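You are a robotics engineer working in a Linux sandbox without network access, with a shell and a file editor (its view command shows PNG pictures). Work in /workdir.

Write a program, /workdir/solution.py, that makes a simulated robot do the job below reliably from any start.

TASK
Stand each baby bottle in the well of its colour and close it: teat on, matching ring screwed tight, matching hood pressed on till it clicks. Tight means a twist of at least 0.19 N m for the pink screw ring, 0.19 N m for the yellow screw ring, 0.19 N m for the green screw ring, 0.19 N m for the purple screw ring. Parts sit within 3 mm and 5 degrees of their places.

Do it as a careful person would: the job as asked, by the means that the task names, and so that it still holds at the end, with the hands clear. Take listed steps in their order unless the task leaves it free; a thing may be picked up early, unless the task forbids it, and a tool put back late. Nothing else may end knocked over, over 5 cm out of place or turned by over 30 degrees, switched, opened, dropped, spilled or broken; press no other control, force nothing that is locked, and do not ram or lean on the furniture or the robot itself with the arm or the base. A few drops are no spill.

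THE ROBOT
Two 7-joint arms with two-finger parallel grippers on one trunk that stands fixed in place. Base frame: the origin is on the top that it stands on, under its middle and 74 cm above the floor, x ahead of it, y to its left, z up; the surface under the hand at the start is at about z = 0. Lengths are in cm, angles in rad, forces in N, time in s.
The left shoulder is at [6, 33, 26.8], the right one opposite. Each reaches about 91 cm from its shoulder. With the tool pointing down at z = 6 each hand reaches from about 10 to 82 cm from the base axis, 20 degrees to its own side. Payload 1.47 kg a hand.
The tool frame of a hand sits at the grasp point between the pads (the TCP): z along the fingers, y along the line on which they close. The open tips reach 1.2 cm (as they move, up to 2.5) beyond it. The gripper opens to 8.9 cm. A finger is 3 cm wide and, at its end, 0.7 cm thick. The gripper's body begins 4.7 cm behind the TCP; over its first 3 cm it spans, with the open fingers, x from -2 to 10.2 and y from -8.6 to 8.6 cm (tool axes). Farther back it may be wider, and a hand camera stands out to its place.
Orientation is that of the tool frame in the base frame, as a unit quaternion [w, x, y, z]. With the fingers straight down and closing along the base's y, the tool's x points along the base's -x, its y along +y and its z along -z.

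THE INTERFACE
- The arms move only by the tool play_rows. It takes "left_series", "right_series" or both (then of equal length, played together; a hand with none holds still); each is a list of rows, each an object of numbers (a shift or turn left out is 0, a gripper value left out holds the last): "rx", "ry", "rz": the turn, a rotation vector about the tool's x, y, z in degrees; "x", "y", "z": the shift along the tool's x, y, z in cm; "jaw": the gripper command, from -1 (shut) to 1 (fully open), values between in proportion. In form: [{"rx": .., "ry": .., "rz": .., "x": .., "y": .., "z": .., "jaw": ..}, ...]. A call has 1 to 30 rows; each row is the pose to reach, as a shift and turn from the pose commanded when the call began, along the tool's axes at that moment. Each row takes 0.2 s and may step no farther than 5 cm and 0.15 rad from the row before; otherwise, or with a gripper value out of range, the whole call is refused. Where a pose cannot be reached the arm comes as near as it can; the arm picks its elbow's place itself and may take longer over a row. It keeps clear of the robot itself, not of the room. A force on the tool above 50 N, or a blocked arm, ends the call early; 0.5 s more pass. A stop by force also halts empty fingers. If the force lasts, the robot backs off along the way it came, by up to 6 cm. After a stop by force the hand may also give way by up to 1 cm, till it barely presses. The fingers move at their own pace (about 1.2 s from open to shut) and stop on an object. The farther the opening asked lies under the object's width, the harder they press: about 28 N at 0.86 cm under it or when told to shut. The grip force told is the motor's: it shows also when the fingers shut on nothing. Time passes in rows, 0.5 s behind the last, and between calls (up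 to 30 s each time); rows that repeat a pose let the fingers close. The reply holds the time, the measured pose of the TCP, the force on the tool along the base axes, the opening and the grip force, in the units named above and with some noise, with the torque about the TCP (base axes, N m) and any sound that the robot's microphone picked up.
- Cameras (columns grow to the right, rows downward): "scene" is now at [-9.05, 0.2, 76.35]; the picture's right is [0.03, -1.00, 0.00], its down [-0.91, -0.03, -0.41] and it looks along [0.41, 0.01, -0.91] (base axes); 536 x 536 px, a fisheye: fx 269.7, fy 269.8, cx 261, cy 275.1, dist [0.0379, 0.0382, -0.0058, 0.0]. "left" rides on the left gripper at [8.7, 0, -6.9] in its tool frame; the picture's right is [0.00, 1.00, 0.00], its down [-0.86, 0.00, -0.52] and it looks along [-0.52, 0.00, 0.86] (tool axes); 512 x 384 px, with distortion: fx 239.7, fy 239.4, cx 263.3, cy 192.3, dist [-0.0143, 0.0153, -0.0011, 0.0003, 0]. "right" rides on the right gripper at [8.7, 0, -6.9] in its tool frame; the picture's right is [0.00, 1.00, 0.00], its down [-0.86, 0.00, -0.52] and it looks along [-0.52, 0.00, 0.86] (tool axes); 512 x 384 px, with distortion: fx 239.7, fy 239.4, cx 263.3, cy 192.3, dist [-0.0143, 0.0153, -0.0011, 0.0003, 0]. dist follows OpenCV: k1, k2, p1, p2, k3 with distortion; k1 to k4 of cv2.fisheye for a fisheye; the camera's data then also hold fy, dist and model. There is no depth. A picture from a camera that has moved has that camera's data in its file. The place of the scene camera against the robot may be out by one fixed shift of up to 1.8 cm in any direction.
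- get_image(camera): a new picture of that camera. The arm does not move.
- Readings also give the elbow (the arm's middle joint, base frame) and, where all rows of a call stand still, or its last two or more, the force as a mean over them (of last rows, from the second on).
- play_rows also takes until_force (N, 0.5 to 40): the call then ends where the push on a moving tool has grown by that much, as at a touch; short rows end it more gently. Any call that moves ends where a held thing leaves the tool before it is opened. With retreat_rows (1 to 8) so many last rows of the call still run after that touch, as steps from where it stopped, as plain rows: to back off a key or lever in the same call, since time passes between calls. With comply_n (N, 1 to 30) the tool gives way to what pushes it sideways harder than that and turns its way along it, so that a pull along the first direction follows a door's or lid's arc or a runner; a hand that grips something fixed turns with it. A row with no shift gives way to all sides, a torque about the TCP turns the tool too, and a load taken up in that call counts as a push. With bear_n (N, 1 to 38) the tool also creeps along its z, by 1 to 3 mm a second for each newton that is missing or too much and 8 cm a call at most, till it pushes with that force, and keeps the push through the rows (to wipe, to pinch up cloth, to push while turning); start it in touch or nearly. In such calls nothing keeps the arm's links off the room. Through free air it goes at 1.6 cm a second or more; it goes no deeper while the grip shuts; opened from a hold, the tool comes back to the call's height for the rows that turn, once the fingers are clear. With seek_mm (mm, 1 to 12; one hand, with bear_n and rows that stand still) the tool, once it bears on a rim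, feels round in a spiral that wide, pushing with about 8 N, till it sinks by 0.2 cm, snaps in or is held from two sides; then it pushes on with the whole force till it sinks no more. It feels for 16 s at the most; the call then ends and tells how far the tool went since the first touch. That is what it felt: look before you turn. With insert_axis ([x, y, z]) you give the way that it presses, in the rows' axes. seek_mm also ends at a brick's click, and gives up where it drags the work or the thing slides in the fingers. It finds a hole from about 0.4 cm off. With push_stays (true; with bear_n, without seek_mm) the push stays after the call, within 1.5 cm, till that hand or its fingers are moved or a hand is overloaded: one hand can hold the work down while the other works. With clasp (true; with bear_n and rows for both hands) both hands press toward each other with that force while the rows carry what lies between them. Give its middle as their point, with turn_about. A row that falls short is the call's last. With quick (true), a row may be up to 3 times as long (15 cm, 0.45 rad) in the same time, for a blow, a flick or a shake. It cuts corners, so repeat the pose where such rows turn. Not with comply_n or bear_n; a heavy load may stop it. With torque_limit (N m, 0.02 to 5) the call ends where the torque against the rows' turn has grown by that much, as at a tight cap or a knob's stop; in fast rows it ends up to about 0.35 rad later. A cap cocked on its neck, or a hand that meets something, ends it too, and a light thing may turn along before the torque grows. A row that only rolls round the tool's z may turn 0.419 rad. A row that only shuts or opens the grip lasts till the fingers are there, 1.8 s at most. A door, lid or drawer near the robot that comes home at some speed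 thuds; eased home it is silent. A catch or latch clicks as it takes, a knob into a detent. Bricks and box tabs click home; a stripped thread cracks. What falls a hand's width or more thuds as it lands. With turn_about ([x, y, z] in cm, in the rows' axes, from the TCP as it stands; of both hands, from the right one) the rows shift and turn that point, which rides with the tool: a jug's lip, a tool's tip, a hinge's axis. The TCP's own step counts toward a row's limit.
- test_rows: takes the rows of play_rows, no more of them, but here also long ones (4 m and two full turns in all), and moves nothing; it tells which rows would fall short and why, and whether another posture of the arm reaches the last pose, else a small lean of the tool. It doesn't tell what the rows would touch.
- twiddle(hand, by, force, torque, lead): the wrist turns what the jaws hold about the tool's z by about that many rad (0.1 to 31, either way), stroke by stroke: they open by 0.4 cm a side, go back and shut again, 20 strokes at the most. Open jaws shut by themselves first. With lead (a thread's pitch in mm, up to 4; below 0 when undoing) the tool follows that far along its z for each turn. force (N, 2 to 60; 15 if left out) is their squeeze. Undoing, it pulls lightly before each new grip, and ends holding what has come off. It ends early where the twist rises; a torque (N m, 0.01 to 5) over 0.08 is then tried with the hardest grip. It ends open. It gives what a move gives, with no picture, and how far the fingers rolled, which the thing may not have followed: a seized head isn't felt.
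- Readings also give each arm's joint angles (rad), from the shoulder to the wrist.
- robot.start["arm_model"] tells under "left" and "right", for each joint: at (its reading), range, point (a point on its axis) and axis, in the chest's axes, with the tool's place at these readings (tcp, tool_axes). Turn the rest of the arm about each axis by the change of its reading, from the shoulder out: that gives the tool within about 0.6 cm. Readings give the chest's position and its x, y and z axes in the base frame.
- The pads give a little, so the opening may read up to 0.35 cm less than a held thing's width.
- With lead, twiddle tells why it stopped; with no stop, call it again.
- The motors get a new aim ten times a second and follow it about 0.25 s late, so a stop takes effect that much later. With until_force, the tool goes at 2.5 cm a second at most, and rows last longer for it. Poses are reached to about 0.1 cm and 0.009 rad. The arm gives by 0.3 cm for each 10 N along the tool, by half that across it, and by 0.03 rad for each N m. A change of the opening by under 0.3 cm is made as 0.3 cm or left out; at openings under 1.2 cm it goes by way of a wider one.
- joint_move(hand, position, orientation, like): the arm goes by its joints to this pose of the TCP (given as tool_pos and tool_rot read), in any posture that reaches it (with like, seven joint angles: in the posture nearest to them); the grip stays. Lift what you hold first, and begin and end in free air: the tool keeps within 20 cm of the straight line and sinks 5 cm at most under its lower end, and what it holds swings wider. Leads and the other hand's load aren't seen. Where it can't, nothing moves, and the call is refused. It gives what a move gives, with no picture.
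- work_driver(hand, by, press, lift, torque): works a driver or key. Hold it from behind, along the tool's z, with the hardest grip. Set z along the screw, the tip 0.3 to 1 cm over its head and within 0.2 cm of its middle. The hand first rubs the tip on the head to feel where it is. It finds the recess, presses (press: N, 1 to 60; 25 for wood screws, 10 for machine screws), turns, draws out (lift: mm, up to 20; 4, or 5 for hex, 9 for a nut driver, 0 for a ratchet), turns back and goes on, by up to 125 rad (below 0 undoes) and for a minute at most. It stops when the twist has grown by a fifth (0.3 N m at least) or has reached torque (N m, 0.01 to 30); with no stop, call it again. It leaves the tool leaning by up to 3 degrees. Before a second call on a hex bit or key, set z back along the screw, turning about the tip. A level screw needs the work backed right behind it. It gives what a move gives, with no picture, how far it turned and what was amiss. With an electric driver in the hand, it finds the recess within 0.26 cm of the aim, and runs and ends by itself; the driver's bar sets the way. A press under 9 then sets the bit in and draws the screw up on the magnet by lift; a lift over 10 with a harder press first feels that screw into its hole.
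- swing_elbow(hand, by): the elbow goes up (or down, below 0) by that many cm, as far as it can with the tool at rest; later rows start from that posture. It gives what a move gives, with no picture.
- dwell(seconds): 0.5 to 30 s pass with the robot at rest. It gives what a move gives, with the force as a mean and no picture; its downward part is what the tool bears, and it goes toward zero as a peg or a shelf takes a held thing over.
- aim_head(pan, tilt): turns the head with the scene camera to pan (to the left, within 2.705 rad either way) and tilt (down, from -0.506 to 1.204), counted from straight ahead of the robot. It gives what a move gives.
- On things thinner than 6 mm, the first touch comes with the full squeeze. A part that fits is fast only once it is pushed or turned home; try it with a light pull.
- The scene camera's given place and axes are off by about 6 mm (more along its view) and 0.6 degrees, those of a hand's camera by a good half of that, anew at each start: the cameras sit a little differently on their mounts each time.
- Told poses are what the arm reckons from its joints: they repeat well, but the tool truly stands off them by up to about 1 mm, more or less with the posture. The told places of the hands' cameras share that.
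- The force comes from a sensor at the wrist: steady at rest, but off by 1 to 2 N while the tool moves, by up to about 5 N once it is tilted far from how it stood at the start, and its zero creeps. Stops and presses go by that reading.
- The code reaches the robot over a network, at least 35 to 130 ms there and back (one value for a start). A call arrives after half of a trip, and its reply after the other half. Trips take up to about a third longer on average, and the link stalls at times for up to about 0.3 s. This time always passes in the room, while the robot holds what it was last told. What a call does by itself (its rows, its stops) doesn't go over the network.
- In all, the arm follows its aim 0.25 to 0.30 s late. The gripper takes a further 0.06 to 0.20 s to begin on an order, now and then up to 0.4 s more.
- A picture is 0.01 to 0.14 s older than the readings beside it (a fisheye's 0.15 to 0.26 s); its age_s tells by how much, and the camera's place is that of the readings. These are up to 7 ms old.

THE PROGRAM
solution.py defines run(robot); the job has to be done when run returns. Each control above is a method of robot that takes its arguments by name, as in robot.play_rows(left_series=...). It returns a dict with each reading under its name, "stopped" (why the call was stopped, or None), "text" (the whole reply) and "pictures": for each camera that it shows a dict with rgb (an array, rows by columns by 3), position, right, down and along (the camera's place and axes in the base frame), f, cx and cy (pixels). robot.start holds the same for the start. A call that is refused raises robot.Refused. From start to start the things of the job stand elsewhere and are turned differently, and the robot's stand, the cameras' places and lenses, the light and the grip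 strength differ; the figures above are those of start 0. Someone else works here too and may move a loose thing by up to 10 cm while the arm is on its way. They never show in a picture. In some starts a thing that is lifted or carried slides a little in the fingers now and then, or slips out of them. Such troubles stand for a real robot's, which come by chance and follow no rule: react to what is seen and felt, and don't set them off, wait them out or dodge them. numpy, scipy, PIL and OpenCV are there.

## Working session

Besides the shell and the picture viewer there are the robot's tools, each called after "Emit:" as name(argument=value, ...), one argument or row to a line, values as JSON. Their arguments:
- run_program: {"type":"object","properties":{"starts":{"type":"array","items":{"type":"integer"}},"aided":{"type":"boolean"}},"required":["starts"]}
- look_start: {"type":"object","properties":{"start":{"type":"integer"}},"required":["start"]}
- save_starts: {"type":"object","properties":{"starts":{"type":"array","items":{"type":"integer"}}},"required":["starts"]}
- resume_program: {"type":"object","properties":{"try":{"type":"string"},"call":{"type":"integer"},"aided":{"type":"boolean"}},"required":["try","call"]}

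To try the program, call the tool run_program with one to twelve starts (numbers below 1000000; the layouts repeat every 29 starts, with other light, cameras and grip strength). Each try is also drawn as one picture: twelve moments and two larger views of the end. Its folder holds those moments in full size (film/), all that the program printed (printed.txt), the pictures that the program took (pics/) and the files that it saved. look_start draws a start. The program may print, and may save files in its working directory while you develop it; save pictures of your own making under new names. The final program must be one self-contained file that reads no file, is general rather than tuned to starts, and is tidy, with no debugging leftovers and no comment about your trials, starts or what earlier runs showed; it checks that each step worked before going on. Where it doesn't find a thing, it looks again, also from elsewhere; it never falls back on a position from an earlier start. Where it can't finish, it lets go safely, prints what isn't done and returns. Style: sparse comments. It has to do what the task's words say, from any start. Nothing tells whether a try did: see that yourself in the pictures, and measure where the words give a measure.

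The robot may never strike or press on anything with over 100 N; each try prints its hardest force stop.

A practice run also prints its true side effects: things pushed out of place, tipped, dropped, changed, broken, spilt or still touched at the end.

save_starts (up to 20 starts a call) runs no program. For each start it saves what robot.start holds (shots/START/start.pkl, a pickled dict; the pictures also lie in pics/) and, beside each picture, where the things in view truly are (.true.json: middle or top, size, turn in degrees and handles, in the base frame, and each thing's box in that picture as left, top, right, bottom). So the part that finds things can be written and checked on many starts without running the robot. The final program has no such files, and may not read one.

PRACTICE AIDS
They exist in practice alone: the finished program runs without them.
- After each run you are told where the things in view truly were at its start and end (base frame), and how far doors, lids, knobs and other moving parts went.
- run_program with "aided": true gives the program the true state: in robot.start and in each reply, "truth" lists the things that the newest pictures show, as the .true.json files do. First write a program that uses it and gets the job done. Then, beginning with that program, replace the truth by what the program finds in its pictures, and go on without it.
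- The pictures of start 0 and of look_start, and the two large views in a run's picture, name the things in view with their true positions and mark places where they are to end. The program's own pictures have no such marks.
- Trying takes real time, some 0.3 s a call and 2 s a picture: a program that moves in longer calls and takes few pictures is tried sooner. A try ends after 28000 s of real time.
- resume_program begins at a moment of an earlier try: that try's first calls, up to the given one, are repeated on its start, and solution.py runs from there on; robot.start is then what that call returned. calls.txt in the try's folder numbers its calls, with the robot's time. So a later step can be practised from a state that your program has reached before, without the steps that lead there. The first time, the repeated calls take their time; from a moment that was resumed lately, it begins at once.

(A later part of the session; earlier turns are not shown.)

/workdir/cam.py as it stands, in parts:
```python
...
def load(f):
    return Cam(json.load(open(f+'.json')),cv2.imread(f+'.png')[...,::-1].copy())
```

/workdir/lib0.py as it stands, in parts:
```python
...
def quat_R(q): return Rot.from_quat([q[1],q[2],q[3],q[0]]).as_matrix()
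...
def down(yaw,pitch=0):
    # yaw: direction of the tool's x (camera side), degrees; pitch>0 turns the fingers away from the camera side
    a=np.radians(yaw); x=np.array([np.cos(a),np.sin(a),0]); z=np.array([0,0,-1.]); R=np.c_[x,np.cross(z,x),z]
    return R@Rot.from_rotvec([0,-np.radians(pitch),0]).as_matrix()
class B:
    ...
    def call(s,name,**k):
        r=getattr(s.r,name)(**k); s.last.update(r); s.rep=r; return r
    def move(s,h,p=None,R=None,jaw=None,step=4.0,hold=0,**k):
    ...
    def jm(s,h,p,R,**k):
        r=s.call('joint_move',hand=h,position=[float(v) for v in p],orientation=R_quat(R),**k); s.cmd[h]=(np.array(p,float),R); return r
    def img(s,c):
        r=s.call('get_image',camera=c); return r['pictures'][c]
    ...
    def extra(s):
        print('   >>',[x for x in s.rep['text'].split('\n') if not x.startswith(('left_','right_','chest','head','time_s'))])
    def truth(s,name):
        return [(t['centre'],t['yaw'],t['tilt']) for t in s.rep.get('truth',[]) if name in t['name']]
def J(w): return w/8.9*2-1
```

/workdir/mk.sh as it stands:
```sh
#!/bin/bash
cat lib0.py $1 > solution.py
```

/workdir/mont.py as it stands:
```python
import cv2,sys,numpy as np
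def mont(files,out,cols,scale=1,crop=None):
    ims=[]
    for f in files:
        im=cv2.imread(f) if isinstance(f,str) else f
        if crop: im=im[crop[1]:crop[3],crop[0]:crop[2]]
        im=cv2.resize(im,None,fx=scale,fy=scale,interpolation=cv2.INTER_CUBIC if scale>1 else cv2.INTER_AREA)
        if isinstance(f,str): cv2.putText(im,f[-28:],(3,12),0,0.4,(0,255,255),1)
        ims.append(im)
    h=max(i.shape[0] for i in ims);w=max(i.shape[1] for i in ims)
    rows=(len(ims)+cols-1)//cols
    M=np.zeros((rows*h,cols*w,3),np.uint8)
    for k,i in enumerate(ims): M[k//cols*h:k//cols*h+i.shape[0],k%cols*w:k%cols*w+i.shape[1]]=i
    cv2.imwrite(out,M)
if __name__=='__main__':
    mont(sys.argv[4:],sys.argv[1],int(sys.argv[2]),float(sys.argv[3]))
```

View /workdir/v/a.png

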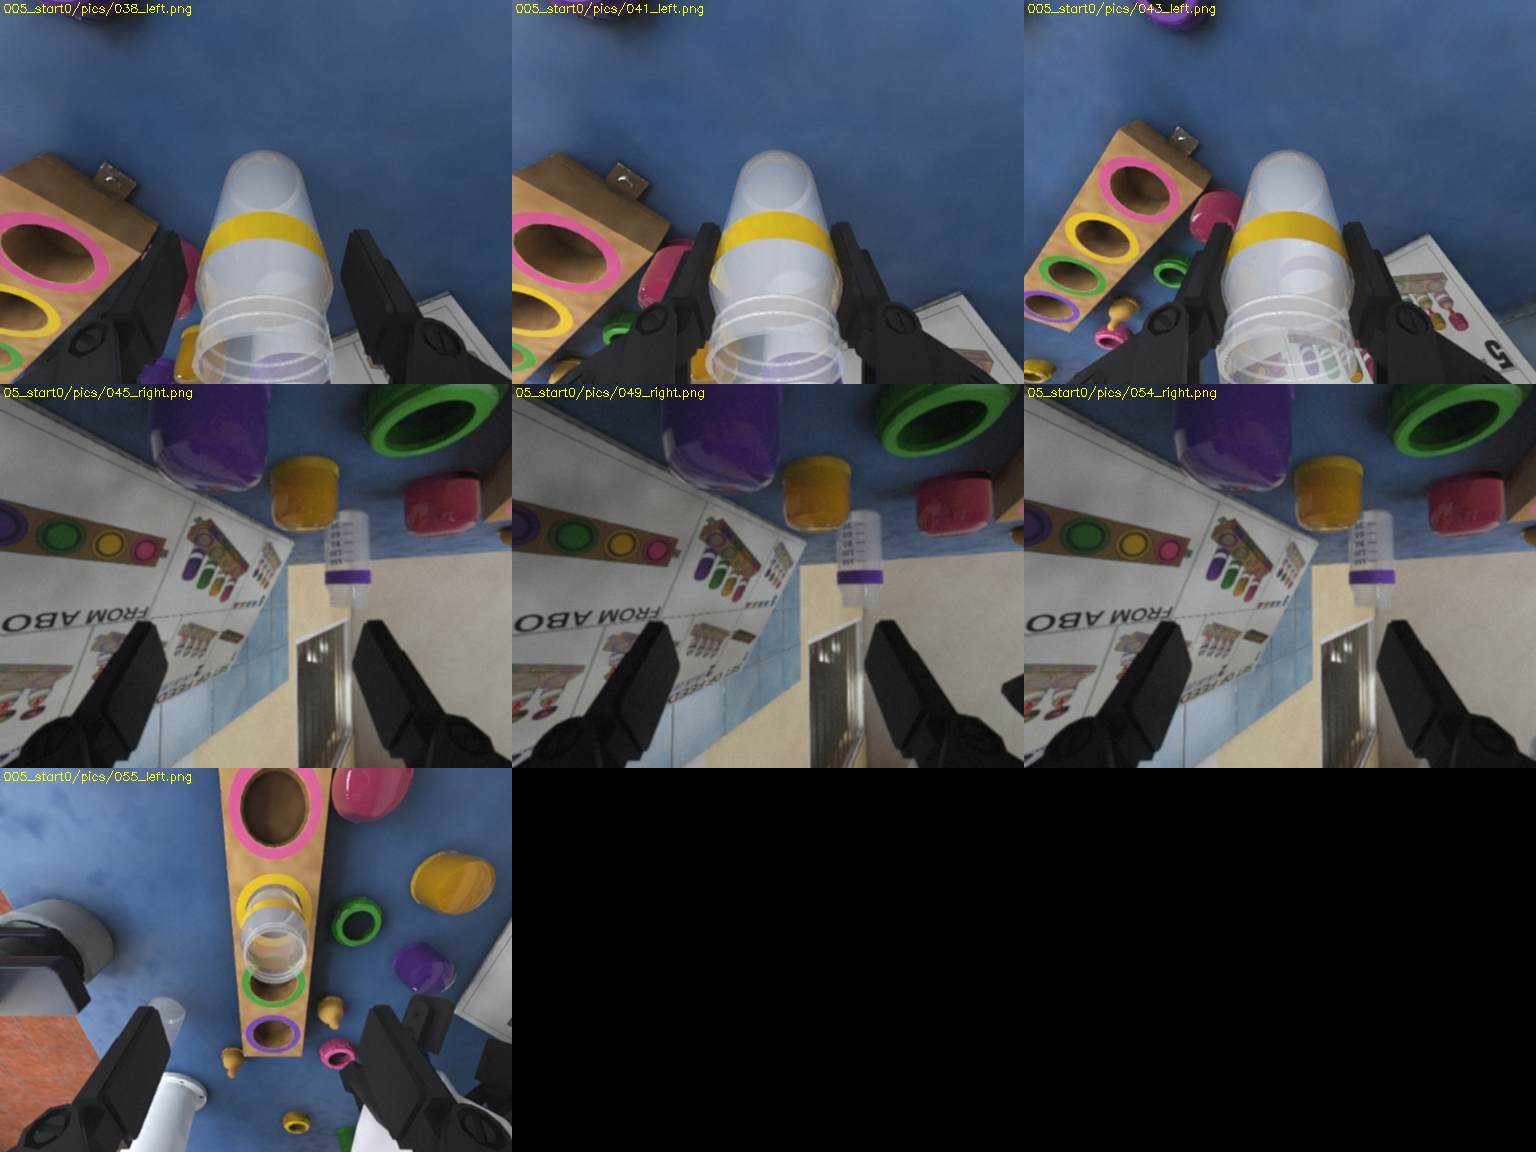

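```bash
cd /workdir; cat >> lib0.py <<'E'
class Arm:
    def __init__(s,m,chest):
        s.at=np.array(m['at']); s.lim=np.array(m['range']); s.pt=np.array(m['point'])+chest; a=np.array(m['axis']); s.ax=a/np.linalg.norm(a,axis=1)[:,None]
        s.tcp=np.array(m['tcp'])+chest; u,_,v=np.linalg.svd(np.array(m['tool_axes']).T); s.R=u@v
    def fk(s,q):
        Rs=Rot.from_rotvec(s.ax*(np.asarray(q)-s.at)[:,None]).as_matrix(); R=np.eye(3); t=np.zeros(3); P=[];A=[]
        for i in range(7):
            P.append(R@s.pt[i]+t); A.append(R@s.ax[i]); t=t+R@(s.pt[i]-Rs[i]@s.pt[i]); R=R@Rs[i]
        return R@s.tcp+t,R@s.R,np.array(P),np.array(A)
    def ik(s,p,R,q0=None,it=100):
        if q0 is None:
            h=np.arctan2(p[1]-s.pt[0][1],p[0]-s.pt[0][0]); sg=s.ax[0][2]; y=np.arctan2(R[1,0],R[0,0])
            q0=np.array([sg*h,0,0,1.2,0,1.2,0]); 
            if sg<0 or True:
                best=None
                for q7 in np.linspace(-3,3,13):
                    for q4 in (1.,2.):
                        q0[6]=q7; q0[3]=q4; e=Rot.from_matrix(s.fk(q0)[1].T@R).magnitude()
                        if best is None or e<best[0]: best=(e,q0.copy())
                q0=best[1]
        q=np.array(q0,float)
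        for _ in range(it):
            x,Rx,P,A=s.fk(q); e=np.r_[(p-x)/30,Rot.from_matrix(R@Rx.T).as_rotvec()]
            Jm=np.r_[np.cross(A,x-P).T/30,A.T]; Jp=Jm.T@np.linalg.inv(Jm@Jm.T+1e-4*np.eye(6))
            n=np.zeros(7); n[2]=-0.3*q[2]
            d=Jp@e+(np.eye(7)-Jp@Jm)@n; d*=min(1,0.3/(np.abs(d).max()+1e-9)); q=np.clip(q+d,s.lim[:,0]+.03,s.lim[:,1]-.03)
        return q,np.linalg.norm(e)
E
cat > t2.py <<'E'
from lib0 import *
d=pickle.load(open('shots/0/start.pkl','rb'))
np.set_printoptions(precision=2,suppress=True,linewidth=150)
for h in ('left','right'):
    a=Arm(d['arm_model'][h],np.array(d['chest position']))
    print(h,*a.fk(np.zeros(7)),sep='\n')
    sg=1 if h=='left' else -1
    for p in [(24,4,14),(24,4,30),(40,-20,2),(30,33,2),(21,33,2),(18,33,2),(21,33,15),(21,33,30),(8,19,2),(3,21,2),(30,-40,2),(45,-40,2),(45,-35,25)]:
        p=np.array(p,float)*[1,sg,1]; y=np.degrees(np.arctan2(p[1]-33*sg,p[0]-6))
        q,e=a.ik(p,down(y)); print(p,q,round(e,3),a.fk(q)[2][3])
E
python3 t2.py
```

```text
left
[ -4.09  32.98 115.02]
[[-1.  0. -0.]
 [-0. -1. -0.]
 [-0. -0.  1.]]
[[  6.01  32.98  26.79]
 [  6.01  32.98  26.79]
 [  6.01  32.98  56.09]
 [ 11.26  32.98  56.1 ]
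 [  3.52  32.98  90.35]
 [  3.52  32.98  90.35]
 [ -4.09  32.98 100.05]]
[[ 0.  0. -1.]
 [-0.  1.  0.]
 [-0.  0. -1.]
 [-0.  1.  0.]
 [-0.  0. -1.]
 [-0.  1.  0.]
 [-0.  0. -1.]]
[24.  4. 14.] [ 1.02 -0.31  0.    2.63 -0.    0.82  0.  ] 0.0 [ 3.97 36.26 56.31]
[24.  4. 30.] [ 1.02 -0.47  0.    2.28 -0.    1.33  0.  ] 0.0 [ 1.47 40.29 55.29]
[ 40. -20.   2.] [ 1.    0.79  0.    1.5  -0.    0.85  0.  ] 0.0 [19.27 12.29 43.6 ]
[30. 33.  2.] [-0.   -0.25  0.    3.06 -0.    0.33 -0.  ] 0.0 [ 3.83 32.97 56.48]
[21. 33.  2.] [-0.   -1.99 -0.    3.13 -0.    1.69 -0.  ] 0.675 [-22.86  32.95  19.53]
[18. 33.  2.] [-0.   -1.99  0.    3.13  0.    1.88 -0.  ] 0.539 [-22.86  32.95  19.53]
[21. 33. 15.] [-0.   -1.37  0.    3.11  0.    1.4  -0.  ] 0.0 [-21.67  32.95  37.76]
[21. 33. 30.] [-0.   -1.2   0.    2.63  0.    1.71 -0.  ] 0.0 [-19.44  32.95  42.23]
[ 8. 19.  2.] [ 1.43 -1.99  0.    3.13 -0.    1.74  0.  ] 0.631 [ 1.95 61.57 19.53]
[ 3. 21.  2.] [ 1.82 -1.99  0.    3.13  0.    1.86  0.  ] 0.552 [13.06 60.98 19.53]
[ 30. -40.   2.] [ 1.25  1.42 -0.    0.36  0.    1.36  0.  ] 0.157 [15.3   4.7  26.01]
[ 45. -40.   2.] [ 1.08  1.44 -0.    0.31  0.    1.38  0.  ] 0.347 [20.02  6.75 25.27]
[ 45. -35.  25.] [ 1.05  1.19 -0.    0.2   0.    1.75  0.  ] 0.313 [20.51  7.69 32.86]
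right
[ -4.09 -33.01 115.02]
[[-1.  0. -0.]
 [-0. -1.  0.]
 [-0.  0.  1.]]
[[  6.01 -33.02  26.79]
 [  6.01 -33.02  26.79]
 [  6.01 -33.02  56.09]
 [ 11.26 -33.02  56.09]
 [  3.51 -33.02  90.34]
 [  3.51 -33.02  90.34]
 [ -4.09 -33.02 100.04]]
[[ 0.  0.  1.]
 [ 0.  1.  0.]
 [-0.  0.  1.]
 [ 0.  1. -0.]
 [-0.  0.  1.]
 [ 0.  1. -0.]
 [-0.  0.  1.]]
[24. -4. 14.] [ 1.02 -0.31  0.    2.63  0.    0.82  0.  ] 0.0 [  4.   -36.27  56.31]
[24. -4. 30.] [ 1.02 -0.47  0.    2.28  0.    1.33  0.  ] 0.0 [  1.5 -40.3  55.3]
[40. 20.  2.] [ 1.    0.79 -0.    1.5   0.    0.85  0.  ] 0.0 [ 19.28 -12.32  43.56]
[ 30. -33.   2.] [ 0.   -0.25  0.    3.06  0.    0.34  0.  ] 0.0 [  3.82 -33.02  56.47]
[ 21. -33.   2.] [ 0.   -1.99  0.    3.13  0.    1.69  0.  ] 0.675 [-22.86 -33.07  19.53]
[ 18. -33.   2.] [ 0.   -1.99  0.    3.13  0.    1.88  0.  ] 0.539 [-22.86 -33.08  19.53]
[ 21. -33.  15.] [ 0.   -1.37  0.    3.11 -0.    1.4   0.  ] 0.0 [-21.66 -33.06  37.76]
[ 21. -33.  30.] [ 0.   -1.2   0.    2.63  0.    1.71  0.  ] 0.0 [-19.43 -33.06  42.24]
[  8. -19.   2.] [ 1.43 -1.99  0.    3.13  0.    1.74  0.  ] 0.633 [  1.96 -61.6   19.53]
[  3. -21.   2.] [ 1.82 -1.99  0.    3.13  0.    1.85  0.  ] 0.554 [ 13.03 -61.02  19.53]
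[30. 40.  2.] [ 1.25  1.42 -0.    0.36  0.    1.36  0.  ] 0.159 [15.3  -4.75 26.01]
[45. 40.  2.] [ 1.08  1.44 -0.    0.31  0.    1.38  0.  ] 0.349 [20.01 -6.8  25.27]
[45. 35. 25.] [ 1.05  1.19 -0.    0.2   0.    1.75 -0.  ] 0.315 [20.51 -7.74 32.85]
```

```bash
cd /workdir; cat >> lib0.py <<'E'
def go(b,h,p,R):
    a=Arm(b.r.start['arm_model'][h],np.array(b.r.start['chest position'])); q,e=a.ik(np.array(p,float),R)
    assert e<0.01,(q,e)
    b.jm(h,p,R,like=[float(v) for v in q]); print('   like',q.round(2),b.last[h+'_joint angles'])
def sh(b,h,tag):
    l=b.last; print(tag,'t',l['time_s'],'p',l[h+'_tool_pos'],'F',l[h+'_ft_force'],'T',l[h+'_torque'],'w',l[h+'_grip_width'],l[h+'_grip_force'],'J',l[h+'_joint angles']); b.extra()
E
cat > e3.py <<'E'
def run(robot):
    b=B(robot); L='left';H='right'; W=np.array([24.95,13.2])
    b.move(L,[36,14.5,34]); go(b,L,[30,50,30],down(0))
    go(b,H,[52.7,-27.6,20],down(0)); b.img(H); b.move(H,[52.7,-27.6,9],jaw=J(7.5),hold=2)
    b.move(H,jaw=-1,hold=4); sh(b,H,'grip')
    b.move(H,[52.7,-27.6,22]); b.move(H,[40,-5,22],down(45));b.move(H,[*W,22],down(90)); sh(b,H,'over'); b.move(H,[*W,15],hold=2); b.img(H); print(b.truth('pink baby'))
    b.move(H,[*W,8],step=0.5,until_force=8); sh(b,H,'down'); print(b.truth('pink baby'))
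    b.move(H,hold=8,bear_n=25); sh(b,H,'bear'); print(b.truth('pink baby'))
    b.move(H,None,down(60),torque_limit=0.3); sh(b,H,'turn');  print(b.truth('pink baby'))
    b.move(H,b.cmd[H][0]+[0,0,1],until_force=6,step=.2); sh(b,H,'pull');  print(b.truth('pink baby'))
    b.move(H,[*W,8],step=0.5,until_force=8)
    b.move(H,jaw=J(7.5),hold=3);  b.move(H,[*W,22],down(90)); b.img(H);print(b.truth('pink baby'))
    b.move(H,[33,-10.7,22],down(0)); b.move(H,[33,-10.7,7],jaw=J(6),hold=2); b.img(H); b.move(H,[33,-10.7,3.2]);b.img(H)
    b.move(H,jaw=J(2.5),hold=4); sh(b,H,'teat'); b.img(H)
    b.move(H,[33,-10.7,22]); b.img(H); print(b.truth('teat')); sh(b,H,'up')
    b.move(H,[*W,20],down(90),hold=2); b.img(H); print(b.truth('teat'))
    b.move(H,[*W,17]);b.img(H); b.move(H,[*W,14],step=0.2,until_force=4); sh(b,H,'teat down'); print(b.truth('teat'),b.truth('pink baby'))
    b.img(H)
    b.move(H,jaw=J(6),hold=3); b.move(H,[*W,22]); b.img(H); print(b.truth('teat'),b.truth('pink baby'))
    b.move(H,[35.6,-20.5,22],down(0)); b.move(H,[35.6,-20.5,7],jaw=J(7.5),hold=2); b.img(H); b.move(H,[35.6,-20.5,2.5]);b.img(H)
    b.move(H,jaw=-1,hold=4); sh(b,H,'ring'); b.img(H)
    b.move(H,[35.6,-20.5,22]); b.img(H); print(b.truth('pink screw'))
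    b.move(H,[*W,22],down(90),hold=2); b.img(H); print(b.truth('pink screw'))
    b.move(H,[*W,17]);b.img(H); b.move(H,[*W,12],step=0.2,until_force=5); sh(b,H,'ring down'); print(b.truth('teat'),b.truth('pink'))
    b.img(H)
E
./mk.sh e3.py
```

```text
(no output)
```

Emit:
run_program(
  starts=[0],
  aided=true,
)

```text
start 0: the program ran to its end; ended at 72 s after 52 calls; force stops 0; side effects: mamila pink ring is still touched; picture: runs/006_start0/film.png
truly, at the start (base frame, cm): pink baby bottle middle [52.7, -27.6, 5.8], turned 43.0 degrees; bottle teat middle [21.4, 38.7, 2.2], turned -135.0 degrees; yellow baby bottle middle [32.6, 26.2, 5.8], turned -28.0 degrees; bottle teat middle [18.7, -21.4, 2.2], turned -134.0 degrees; green baby bottle middle [9.5, -11.4, 5.8], turned 1.0 degrees; bottle teat middle [33.0, -10.7, 2.2], turned -52.0 degrees; purple baby bottle middle [41.8, 19.4, 5.8], turned 0.0 degrees; bottle teat middle [8.3, 18.9, 2.2], turned 135.0 degrees; pink screw ring middle [35.6, -20.5, 0.9], turned 109.0 degrees; pink bottle hood middle [32.7, 14.9, 2.3], turned -77.0 degrees; yellow screw ring middle [30.2, -42.7, 0.9], turned 113.0 degrees; yellow bottle hood middle [42.4, 6.7, 2.3], turned -77.0 degrees; green screw ring middle [34.3, 2.3, 0.9], turned -90.0 degrees; green bottle hood middle [42.3, -48.3, 2.3], turned 76.0 degrees; purple screw ring middle [17.9, 28.8, 0.9], turned 16.0 degrees; purple bottle hood middle [43.0, -3.4, 2.3], turned -75.0 degrees
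truly, at the end (base frame, cm): pink baby bottle middle [24.9, 13.2, 6.6], turned 120.0 degrees; bottle teat middle [21.4, 38.7, 2.2], turned -135.0 degrees; yellow baby bottle middle [32.6, 26.2, 5.8], turned -28.0 degrees; bottle teat middle [18.7, -21.4, 2.2], turned -134.0 degrees; green baby bottle middle [9.5, -11.4, 5.8], turned 1.0 degrees; bottle teat middle [24.9, 13.4, 14.1], turned 38.0 degrees; purple baby bottle middle [41.8, 19.4, 5.8], turned 0.0 degrees; bottle teat middle [8.3, 18.9, 2.2], turned 135.0 degrees; pink screw ring middle [24.9, 13.3, 12.8], turned -162.0 degrees; pink bottle hood middle [32.7, 14.9, 2.3], turned -77.0 degrees; yellow screw ring middle [30.2, -42.7, 0.9], turned 113.0 degrees; yellow bottle hood middle [42.4, 6.7, 2.3], turned -77.0 degrees; green screw ring middle [34.3, 2.3, 0.9], turned -90.0 degrees; green bottle hood middle [42.3, -48.3, 2.3], turned 76.0 degrees; purple screw ring middle [17.9, 28.8, 0.9], turned 16.0 degrees; purple bottle hood middle [43.0, -3.4, 2.3], turned -75.0 degrees
]
pull t 27.0 p [24.92, 13.47, 10.58] F [0.3, 0.0, -0.7] T [-0.02, 0.01, -0.01] w 5.07 24.2 J [0.831, 0.281, 0.37, 2.082, -0.147, 0.801, -0.003]
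   >> ["right joints allow a turn about the tool's z of: [3.142, -3.665]"]
[([24.8, 13.4, 7.6], 120.0, 1)]
[([24.9, 13.2, 6.6], 120.0, 0)]
teat t 40.0 p [32.94, -10.74, 3.24] F [0.2, 0.2, 1.3] T [-0.02, 0.01, 0.0] w 2.76 5.4 J [0.4, 0.035, 0.286, 2.681, -0.019, 0.431, 0.7]
   >> ["right joints allow a turn about the tool's z of: [2.269, -3.665]"]
[([21.4, 38.7, 2.2], -135.0, 0), ([18.7, -21.4, 2.2], -134.0, 0), ([33.0, -10.6, 20.9], -52.0, 0), ([8.3, 18.9, 2.2], 135.0, 0)]
up t 41.8 p [32.98, -10.74, 22.0] F [0.9, 0.5, -0.5] T [-0.05, 0.13, -0.01] w 2.76 5.1 J [0.45, -0.407, 0.216, 2.452, 0.098, 1.091, 0.6]
   >> ['taken']
[([21.4, 38.7, 2.2], -135.0, 0), ([18.7, -21.4, 2.2], -134.0, 0), ([24.9, 13.3, 18.9], 38.0, 1), ([8.3, 18.9, 2.2], 135.0, 0)]
teat down t 49.5 p [24.94, 13.24, 15.1] F [-0.1, -0.2, 0.3] T [0.04, 0.03, 0.0] w 2.76 6.0 J [0.764, 0.204, 0.438, 2.042, -0.106, 0.918, -0.312]
   >> ["right joints allow a turn about the tool's z of: [3.491, -2.793]", "stopped in row 12 (right hand): the force on the tool changed by as much as was asked; the commanded pose now lies on the row's line, as far along as the tool got"]
[([21.4, 38.7, 2.2], -135.0, 0), ([18.7, -21.4, 2.2], -134.0, 0), ([24.9, 13.4, 14.0], 38.0, 0), ([8.3, 18.9, 2.2], 135.0, 0)] [([24.9, 13.2, 6.6], 120.0, 0)]
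[([21.4, 38.7, 2.2], -135.0, 0), ([18.7, -21.4, 2.2], -134.0, 0), ([24.9, 13.3, 14.1], 38.0, 0), ([8.3, 18.9, 2.2], 135.0, 0)] [([24.9, 13.2, 6.6], 120.0, 0)]
ring t 61.2 p [35.56, -20.58, 2.48] F [-0.2, 0.1, -0.5] T [-0.01, -0.02, 0.0] w 5.43 27.1 J [0.246, -0.017, 0.154, 2.786, 0.01, 0.374, 0.387]
   >> ["right joints allow a turn about the tool's z of: [2.618, -3.316]"]
[([35.6, -20.5, 20.4], 108.0, 0)]
[([24.9, 13.3, 20.5], -162.0, 0)]
ring down t 71.5 p [24.96, 13.16, 14.27] F [0.2, -0.1, 0.5] T [0.05, 0.04, 0.0] w 5.43 27.1 J [0.724, 0.216, 0.478, 2.058, -0.124, 0.892, -0.3]
   >> ["right joints allow a turn about the tool's z of: [3.491, -3.316]", "stopped in row 16 (right hand): the force on the tool changed by as much as was asked; the commanded pose now lies on the row's line, as far along as the tool got"]
[([21.4, 38.7, 2.2], -135.0, 0), ([18.7, -21.4, 2.2], -134.0, 0), ([24.9, 13.4, 14.1], 38.0, 0), ([8.3, 18.9, 2.2], 135.0, 0)] [([24.9, 13.2, 6.6], 120.0, 0), ([24.9, 13.3, 12.8], -162.0, 0), ([32.7, 14.9, 2.3], -77.0, 0)]
```

```bash
cd /workdir; D=$(ls -d runs/* | tail -1); cut -c1-330 $D/printed.txt; tail -2 $D/calls.txt; python3 mont.py v/a.png 4 0.95 $D/pics/0[0-9][0-9]_right.png
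```

```text
   like [-0.62 -0.64 -0.    2.4  -0.    1.38 -0.62] [-0.602, -0.641, -0.012, 2.398, -0.003, 1.384, -0.607]
   like [0.12 0.03 0.   2.09 0.   1.02 0.12] [0.253, 0.033, -0.14, 2.086, 0.005, 1.023, 0.112]
grip t 11.3 p [52.71, -27.65, 9.05] F [0.0, 0.2, 0.4] T [-0.02, 0.03, 0.0] w 5.12 24.8 J [0.241, 0.206, -0.129, 2.22, 0.038, 0.719, 0.087]
   >> ["right joints allow a turn about the tool's z of: [3.665, -3.316]"]
over t 16.6 p [24.98, 13.19, 21.96] F [0.1, -0.1, -0.9] T [0.01, 0.02, 0.0] w 5.12 25.0 J [0.771, 0.113, 0.428, 1.941, -0.051, 1.094, -0.347]
   >> ["right joints allow a turn about the tool's z of: [3.316, -2.618]"]
[([24.9, 13.2, 11.8], 134.0, 0)]
down t 21.3 p [24.94, 13.27, 9.84] F [-0.1, 0.2, -0.1] T [0.04, 0.04, 0.0] w 5.12 25.1 J [0.792, 0.295, 0.407, 2.094, -0.166, 0.782, -0.272]
   >> ["right joints allow a turn about the tool's z of: [3.491, -3.316]", "stopped in row 13 (right hand): the force on the tool changed by as much as was asked; the commanded pose now lies on the row's line, as far along as the tool got"]
[([24.9, 13.3, 6.6], 134.0, 0)]
bear t 23.7 p [25.1, 13.52, 9.73] F [-2.0, -6.9, 24.3] T [-0.18, 0.11, 0.05] w 5.12 26.6 J [0.794, 0.3, 0.405, 2.091, -0.175, 0.77, -0.267]
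   >> ["right joints allow a turn about the tool's z of: [3.491, -3.316]"]
[([25.1, 13.5, 6.6], 135.0, 1)]
turn t 25.2 p [24.96, 13.43, 9.58] F [0.0, -0.4, 0.9] T [-0.03, -0.03, -0.01] w 5.07 25.2 J [0.834, 0.3, 0.365, 2.089, -0.159, 0.777, 0.005]
   >> ["right joints allow a turn about the tool's z of: [3.142, -3.665]", 'stopped in row 3 (right hand): the torque grew by the amount asked; the commanded pose is now the measured one']
[([24.9, 13.3, 6.6], 120.0, 1)]
pull t 27.0 p [24.92, 13.47, 10.58] F [0.3, 0.0, -0.7] T [-0.02, 0.01, -0.01] w 5.07 24.2 J [0.831, 0.281, 0.37, 2.082, -0.147, 0.801, -0.003]
   >> ["right joints allow a turn about the tool's z of: [3.142, -3.665]"]
[([24.8, 13.4, 7.6], 120.0, 1)]
[([24.9, 13.2, 6.6], 120.0, 0)]
teat t 40.0 p [32.94, -10.74, 3.24] F [0.2, 0.2, 1.3] T [-0.02, 0.01, 0.0] w 2.76 5.4 J [0.4, 0.035, 0.286, 2.681, -0.019, 0.431, 0.7]
   >> ["right joints allow a turn about the tool's z of: [2.269, -3.665]"]
[([21.4, 38.7, 2.2], -135.0, 0), ([18.7, -21.4, 2.2], -134.0, 0), ([33.0, -10.6, 20.9], -52.0, 0), ([8.3, 18.9, 2.2], 135.0, 0)]
up t 41.8 p [32.98, -10.74, 22.0] F [0.9, 0.5, -0.5] T [-0.05, 0.13, -0.01] w 2.76 5.1 J [0.45, -0.407, 0.216, 2.452, 0.098, 1.091, 0.6]
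   >> ['taken']
[([21.4, 38.7, 2.2], -135.0, 0), ([18.7, -21.4, 2.2], -134.0, 0), ([24.9, 13.3, 18.9], 38.0, 1), ([8.3, 18.9, 2.2], 135.0, 0)]
teat down t 49.5 p [24.94, 13.24, 15.1] F [-0.1, -0.2, 0.3] T [0.04, 0.03, 0.0] w 2.76 6.0 J [0.764, 0.204, 0.438, 2.042, -0.106, 0.918, -0.312]
   >> ["right joints allow a turn about the tool's z of: [3.491, -2.793]", "stopped in row 12 (right hand): the force on the tool changed by as much as was asked; the commanded pose now lies on the row's line, as far along as the tool got"]
[([21.4, 38.7, 2.2], -135.0, 0), ([18.7, -21.4, 2.2], -134.0, 0), ([24.9, 13.4, 14.0], 38.0, 0), ([8.3, 18.9, 2.2], 135.0, 0)] [([24.9, 13.2, 6.6], 120.0, 0)]
[([21.4, 38.7, 2.2], -135.0, 0), ([18.7, -21.4, 2.2], -134.0, 0), ([24.9, 13.3, 14.1], 38.0, 0), ([8.3, 18.9, 2.2], 135.0, 0)] [([24.9, 13.2, 6.6], 120.0, 0)]
ring t 61.2 p [35.56, -20.58, 2.48] F [-0.2, 0.1, -0.5] T [-0.01, -0.02, 0.0] w 5.43 27.1 J [0.246, -0.017, 0.154, 2.786, 0.01, 0.374, 0.387]
   >> ["right joints allow a turn about the tool's z of: [2.618, -3.316]"]
[([35.6, -20.5, 20.4], 108.0, 0)]
[([24.9, 13.3, 20.5], -162.0, 0)]
ring down t 71.5 p [24.96, 13.16, 14.27] F [0.2, -0.1, 0.5] T [0.05, 0.04, 0.0] w 5.43 27.1 J [0.724, 0.216, 0.478, 2.058, -0.124, 0.892, -0.3]
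   >> ["right joints allow a turn about the tool's z of: [3.491, -3.316]", "stopped in row 16 (right hand): the force on the tool changed by as much as was asked; the commanded pose now lies on the row's line, as far along as the tool got"]
[([21.4, 38.7, 2.2], -135.0, 0), ([18.7, -21.4, 2.2], -134.0, 0), ([24.9, 13.4, 14.1], 38.0, 0), ([8.3, 18.9, 2.2], 135.0, 0)] [([24.9, 13.2, 6.6], 120.0, 0), ([24.9, 13.3, 12.8], -162.0, 0), ([32.7, 14.9, 2.3], -77.0, 0)]
51 71.5 s play_rows
52 71.6 s get_image
```

View /workdir/v/a.png

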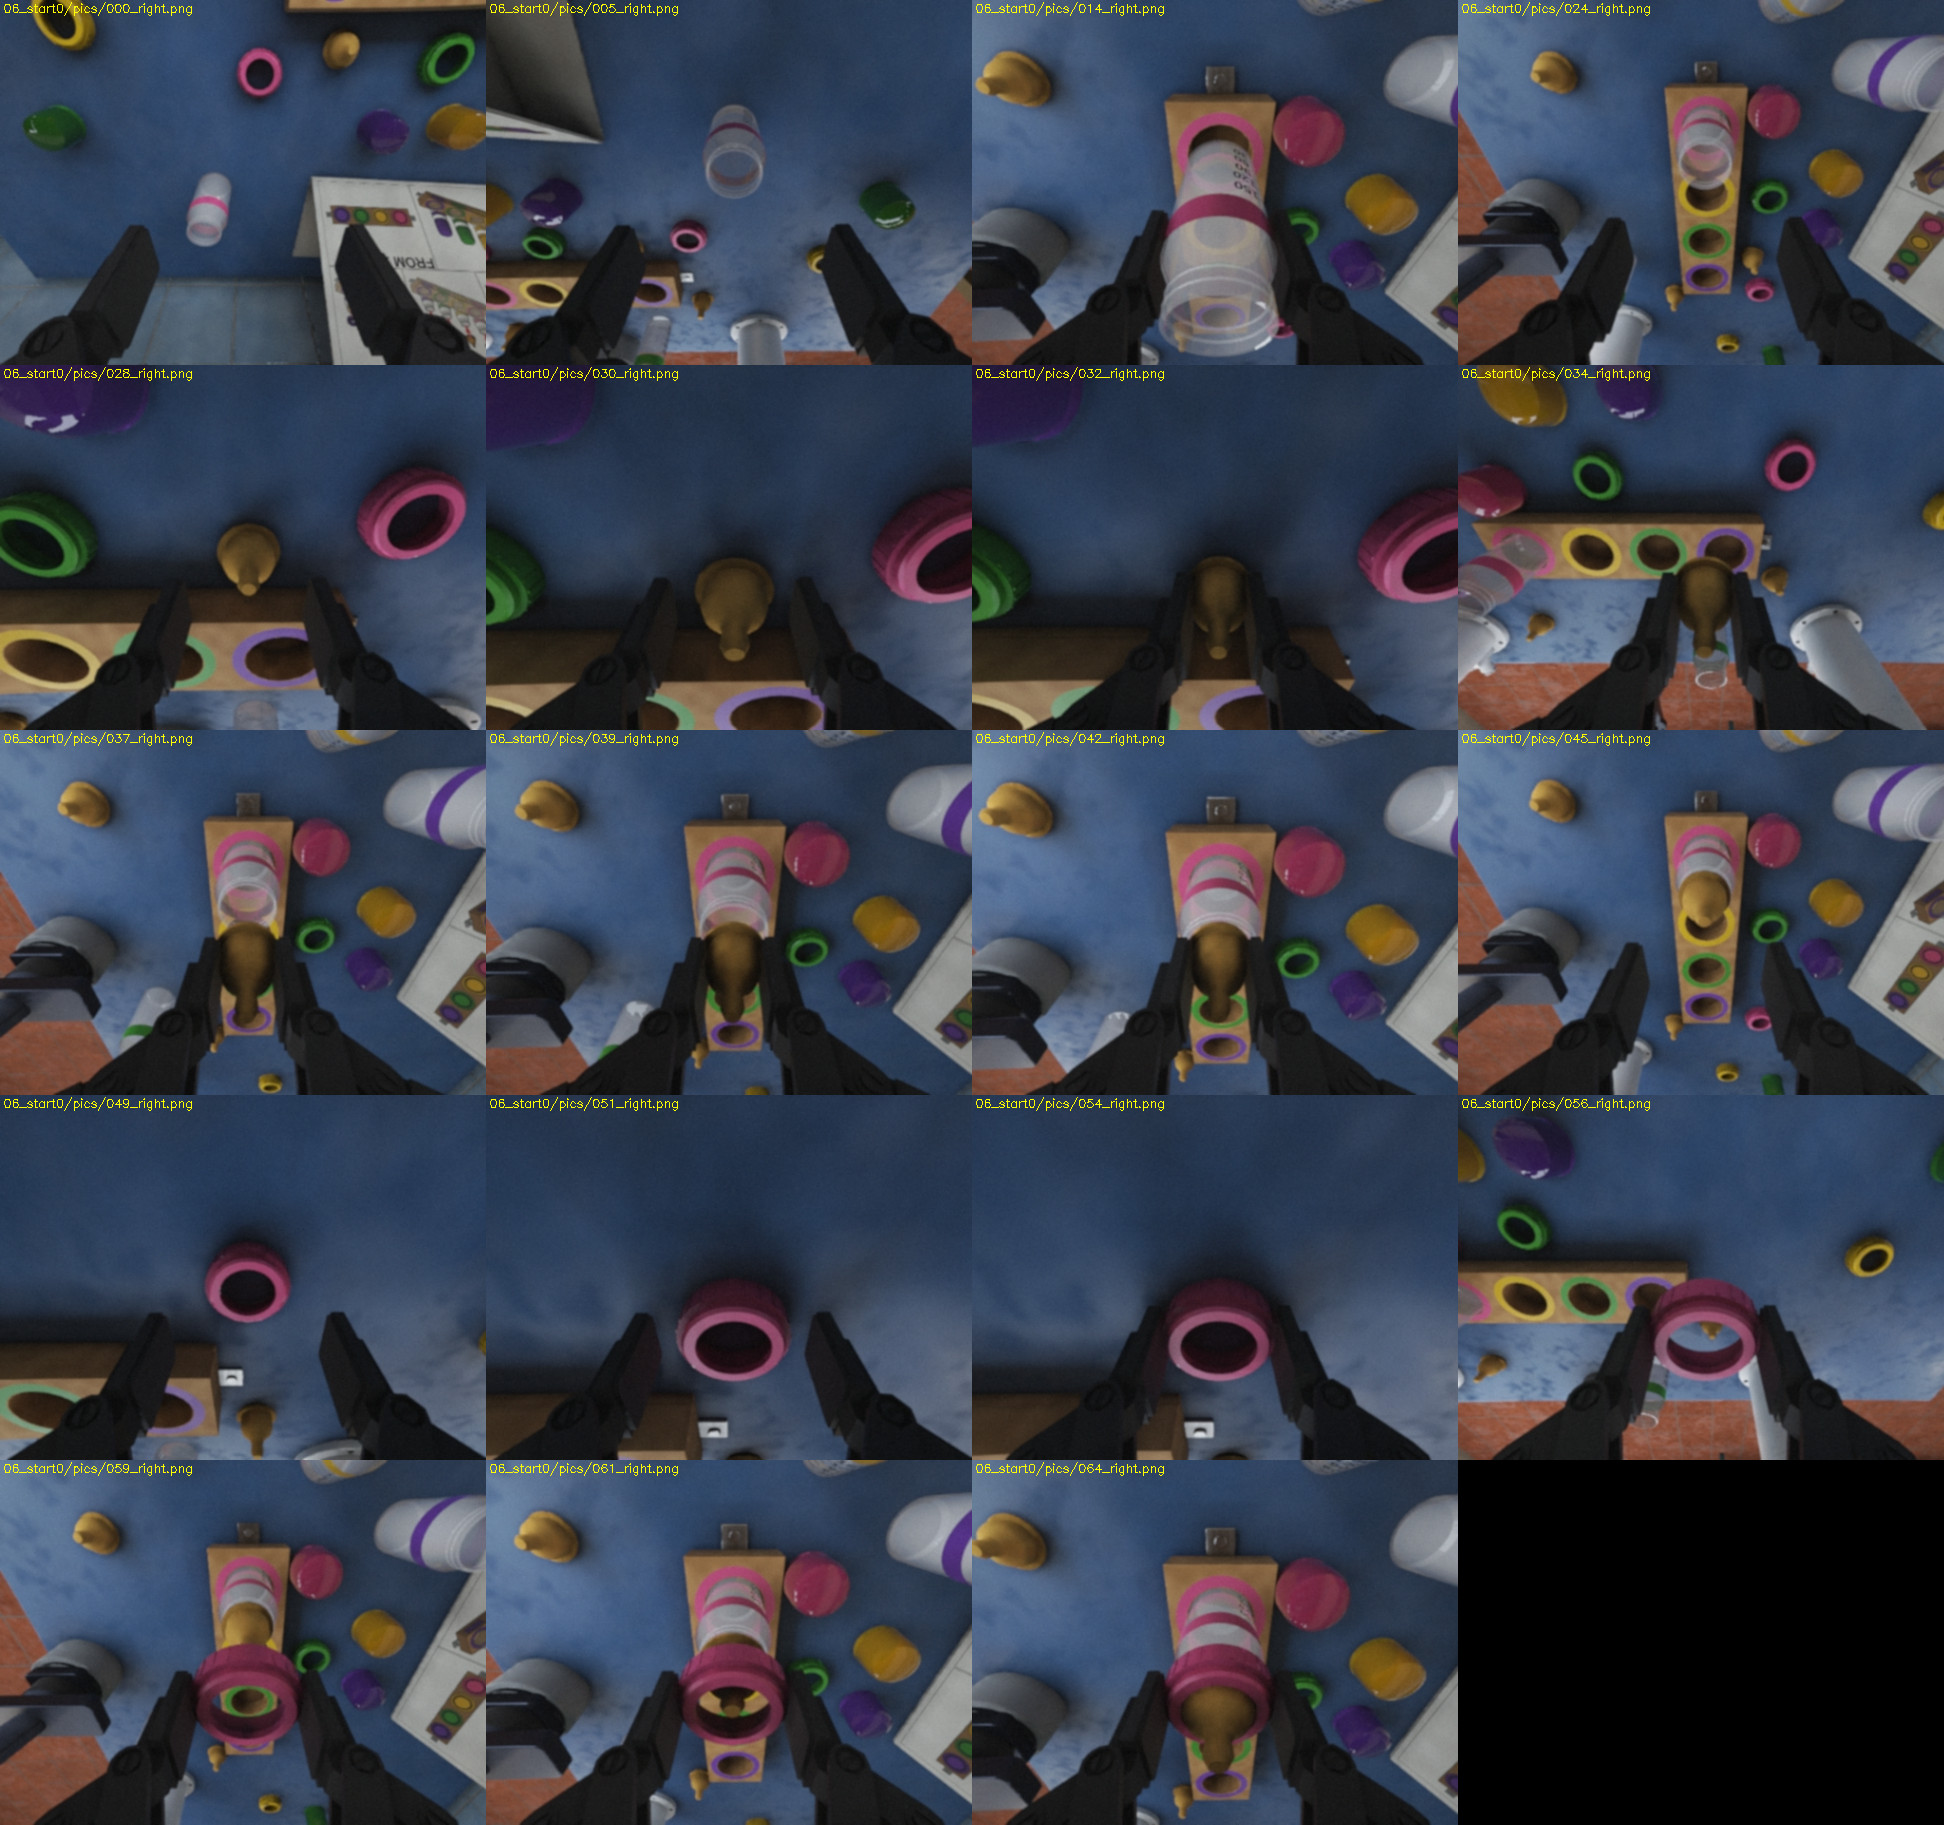

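```bash
cd /workdir; cat >> lib0.py <<'E'
def tw(b,W,rad=3):
    print('      ',[(t['name'].split()[-1],t['centre'],t['yaw'],t['tilt']) for t in b.rep.get('truth',[]) if np.hypot(t['centre'][0]-W[0],t['centre'][1]-W[1])<rad])
def sh(b,h,tag):
    l=b.last; R=quat_R(l[h+'_tool_rot']); print(tag,'t',l['time_s'],'p',l[h+'_tool_pos'],'yaw %.1f'%np.degrees(np.arctan2(R[1,0],R[0,0])),'F',l[h+'_ft_force'],'T',l[h+'_torque'],'w',l[h+'_grip_width'],l[h+'_grip_force'],'q7',l[h+'_joint angles'][6],[x[:230] for x in b.rep['text'].split('\n') if not x.startswith(('left','right','chest','head','time_s','taken'))])
E
cat > e4.py <<'E'
def run(robot):
    b=B(robot); H='right'; W=np.array([24.95,13.2]); b.img(H)
    for k in range(3):
        b.move(H,None,down(60-30*k)); sh(b,H,'turn'); tw(b,W)
    for k in range(4):
        b.call('twiddle',hand=H,by=3,force=25,torque=0.3,lead=3); sh(b,H,'twiddle'); tw(b,W)
E
./mk.sh e4.py
```

```text
(no output)
```

Emit:
resume_program(
  try="runs/006_start0",
  call=52,
  aided=true,
)

```text
start 0: the program ran to its end; ended at 165 s after 8 calls; force stops 0; side effects: none; picture: runs/007_start0/film.png
truly, at the start (base frame, cm): pink baby bottle middle [52.7, -27.6, 5.8], turned 43.0 degrees; bottle teat middle [21.4, 38.7, 2.2], turned -135.0 degrees; yellow baby bottle middle [32.6, 26.2, 5.8], turned -28.0 degrees; bottle teat middle [18.7, -21.4, 2.2], turned -134.0 degrees; green baby bottle middle [9.5, -11.4, 5.8], turned 1.0 degrees; bottle teat middle [33.0, -10.7, 2.2], turned -52.0 degrees; purple baby bottle middle [41.8, 19.4, 5.8], turned 0.0 degrees; bottle teat middle [8.3, 18.9, 2.2], turned 135.0 degrees; pink screw ring middle [35.6, -20.5, 0.9], turned 109.0 degrees; pink bottle hood middle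 [32.7, 14.9, 2.3], turned -77.0 degrees; yellow screw ring middle [30.2, -42.7, 0.9], turned 113.0 degrees; yellow bottle hood middle [42.4, 6.7, 2.3], turned -77.0 degrees; green screw ring middle [34.3, 2.3, 0.9], turned -90.0 degrees; green bottle hood middle [42.3, -48.3, 2.3], turned 76.0 degrees; purple screw ring middle [17.9, 28.8, 0.9], turned 16.0 degrees; purple bottle hood middle [43.0, -3.4, 2.3], turned -75.0 degrees
truly, at the end (base frame, cm): pink baby bottle middle [25.0, 13.1, 6.6], turned 61.0 degrees; bottle teat middle [21.4, 38.7, 2.2], turned -135.0 degrees; yellow baby bottle middle [32.6, 26.2, 5.8], turned -28.0 degrees; bottle teat middle [18.7, -21.4, 2.2], turned -134.0 degrees; green baby bottle middle [9.5, -11.4, 5.8], turned 1.0 degrees; bottle teat middle [25.0, 13.1, 14.1], turned -20.0 degrees; purple baby bottle middle [41.8, 19.4, 5.8], turned 0.0 degrees; bottle teat middle [8.3, 18.9, 2.2], turned 135.0 degrees; pink screw ring middle [25.0, 13.1, 12.7], turned 140.0 degrees; pink bottle hood middle [32.7, 14.9, 2.3], turned -77.0 degrees; yellow screw ring middle [30.2, -42.7, 0.9], turned 113.0 degrees; yellow bottle hood middle [42.4, 6.7, 2.3], turned -77.0 degrees; green screw ring middle [34.3, 2.3, 0.9], turned -90.0 degrees; green bottle hood middle [42.3, -48.3, 2.3], turned 76.0 degrees; purple screw ring middle [17.9, 28.8, 0.9], turned 16.0 degrees; purple bottle hood middle [43.0, -3.4, 2.3], turned -75.0 degrees
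turn t 73.2 p [24.97, 13.1, 14.3] yaw 60.3 F [0.6, 0.1, -0.4] T [-0.06, 0.06, 0.0] w 5.43 27.6 q7 0.208 []
       [('bottle', [24.9, 13.2, 6.6], 90.0, 1), ('teat', [25.0, 13.3, 14.1], 8.0, 1), ('ring', [24.9, 13.2, 12.8], 168.0, 1)]
turn t 74.6 p [24.97, 13.1, 14.29] yaw 30.2 F [0.7, 0.0, -0.7] T [-0.01, 0.05, 0.0] w 5.43 27.7 q7 0.726 []
       [('bottle', [24.9, 13.2, 6.6], 60.0, 0), ('teat', [25.0, 13.3, 14.1], -22.0, 0), ('ring', [24.9, 13.2, 12.8], 138.0, 0)]
turn t 76.1 p [24.98, 13.1, 14.26] yaw 0.0 F [-0.1, 0.3, -0.8] T [0.01, 0.02, 0.0] w 5.43 27.5 q7 1.243 []
       [('bottle', [24.9, 13.2, 6.6], 30.0, 0), ('teat', [25.0, 13.2, 14.1], -52.0, 0), ('ring', [24.9, 13.2, 12.8], 108.0, 0)]
twiddle t 93.1 p [25.01, 13.17, 14.26] yaw -52.3 F [0.3, 0.7, -0.9] T [-0.11, 0.06, -0.01] w 6.84 0.1 q7 2.142 ['fingers rolled: 3.002', 'strokes: 3']
       [('bottle', [25.0, 13.2, 6.6], -143.0, 0), ('teat', [24.9, 13.2, 14.1], 136.0, 0), ('ring', [25.0, 13.2, 12.7], -64.0, 0)]
twiddle t 117.0 p [25.02, 13.07, 14.29] yaw -44.7 F [0.3, 0.0, -0.5] T [0.0, 0.05, 0.0] w 6.84 0.1 q7 2.011 ['fingers rolled: 3.002', 'strokes: 3']
       [('bottle', [25.0, 13.1, 6.6], 45.0, 0), ('teat', [25.1, 13.1, 14.1], -37.0, 0), ('ring', [25.0, 13.1, 12.7], 123.0, 0)]
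twiddle t 141.1 p [25.19, 13.04, 14.29] yaw -36.4 F [0.2, 0.0, -1.0] T [-0.01, 0.03, 0.0] w 6.84 0.0 q7 1.871 ['fingers rolled: 3.002', 'strokes: 3']
       [('bottle', [25.1, 13.3, 6.6], -127.0, 0), ('teat', [25.1, 13.3, 14.1], 152.0, 0), ('ring', [25.1, 13.3, 12.7], -48.0, 0)]
twiddle t 165.2 p [25.16, 13.05, 14.29] yaw -28.9 F [-0.3, 0.1, -0.6] T [-0.02, -0.04, 0.0] w 6.76 0.1 q7 1.747 ['fingers rolled: 3.002', 'strokes: 3']
       [('bottle', [25.0, 13.1, 6.6], 61.0, 0), ('teat', [25.0, 13.1, 14.1], -20.0, 0), ('ring', [25.0, 13.1, 12.7], 140.0, 0)]
```

```bash
cd /workdir; cat > e4.py <<'E'
def run(robot):
    b=B(robot); H='right'; W=np.array([24.95,13.2]); b.img(H)
    y=90
    for f in (5,10,10,20,20,30,30):
        y-=25
        b.move(H,None,down(y),bear_n=f,hold=2); sh(b,H,f'turn {f}'); tw(b,W)
E
./mk.sh e4.py
```

```text
(no output)
```

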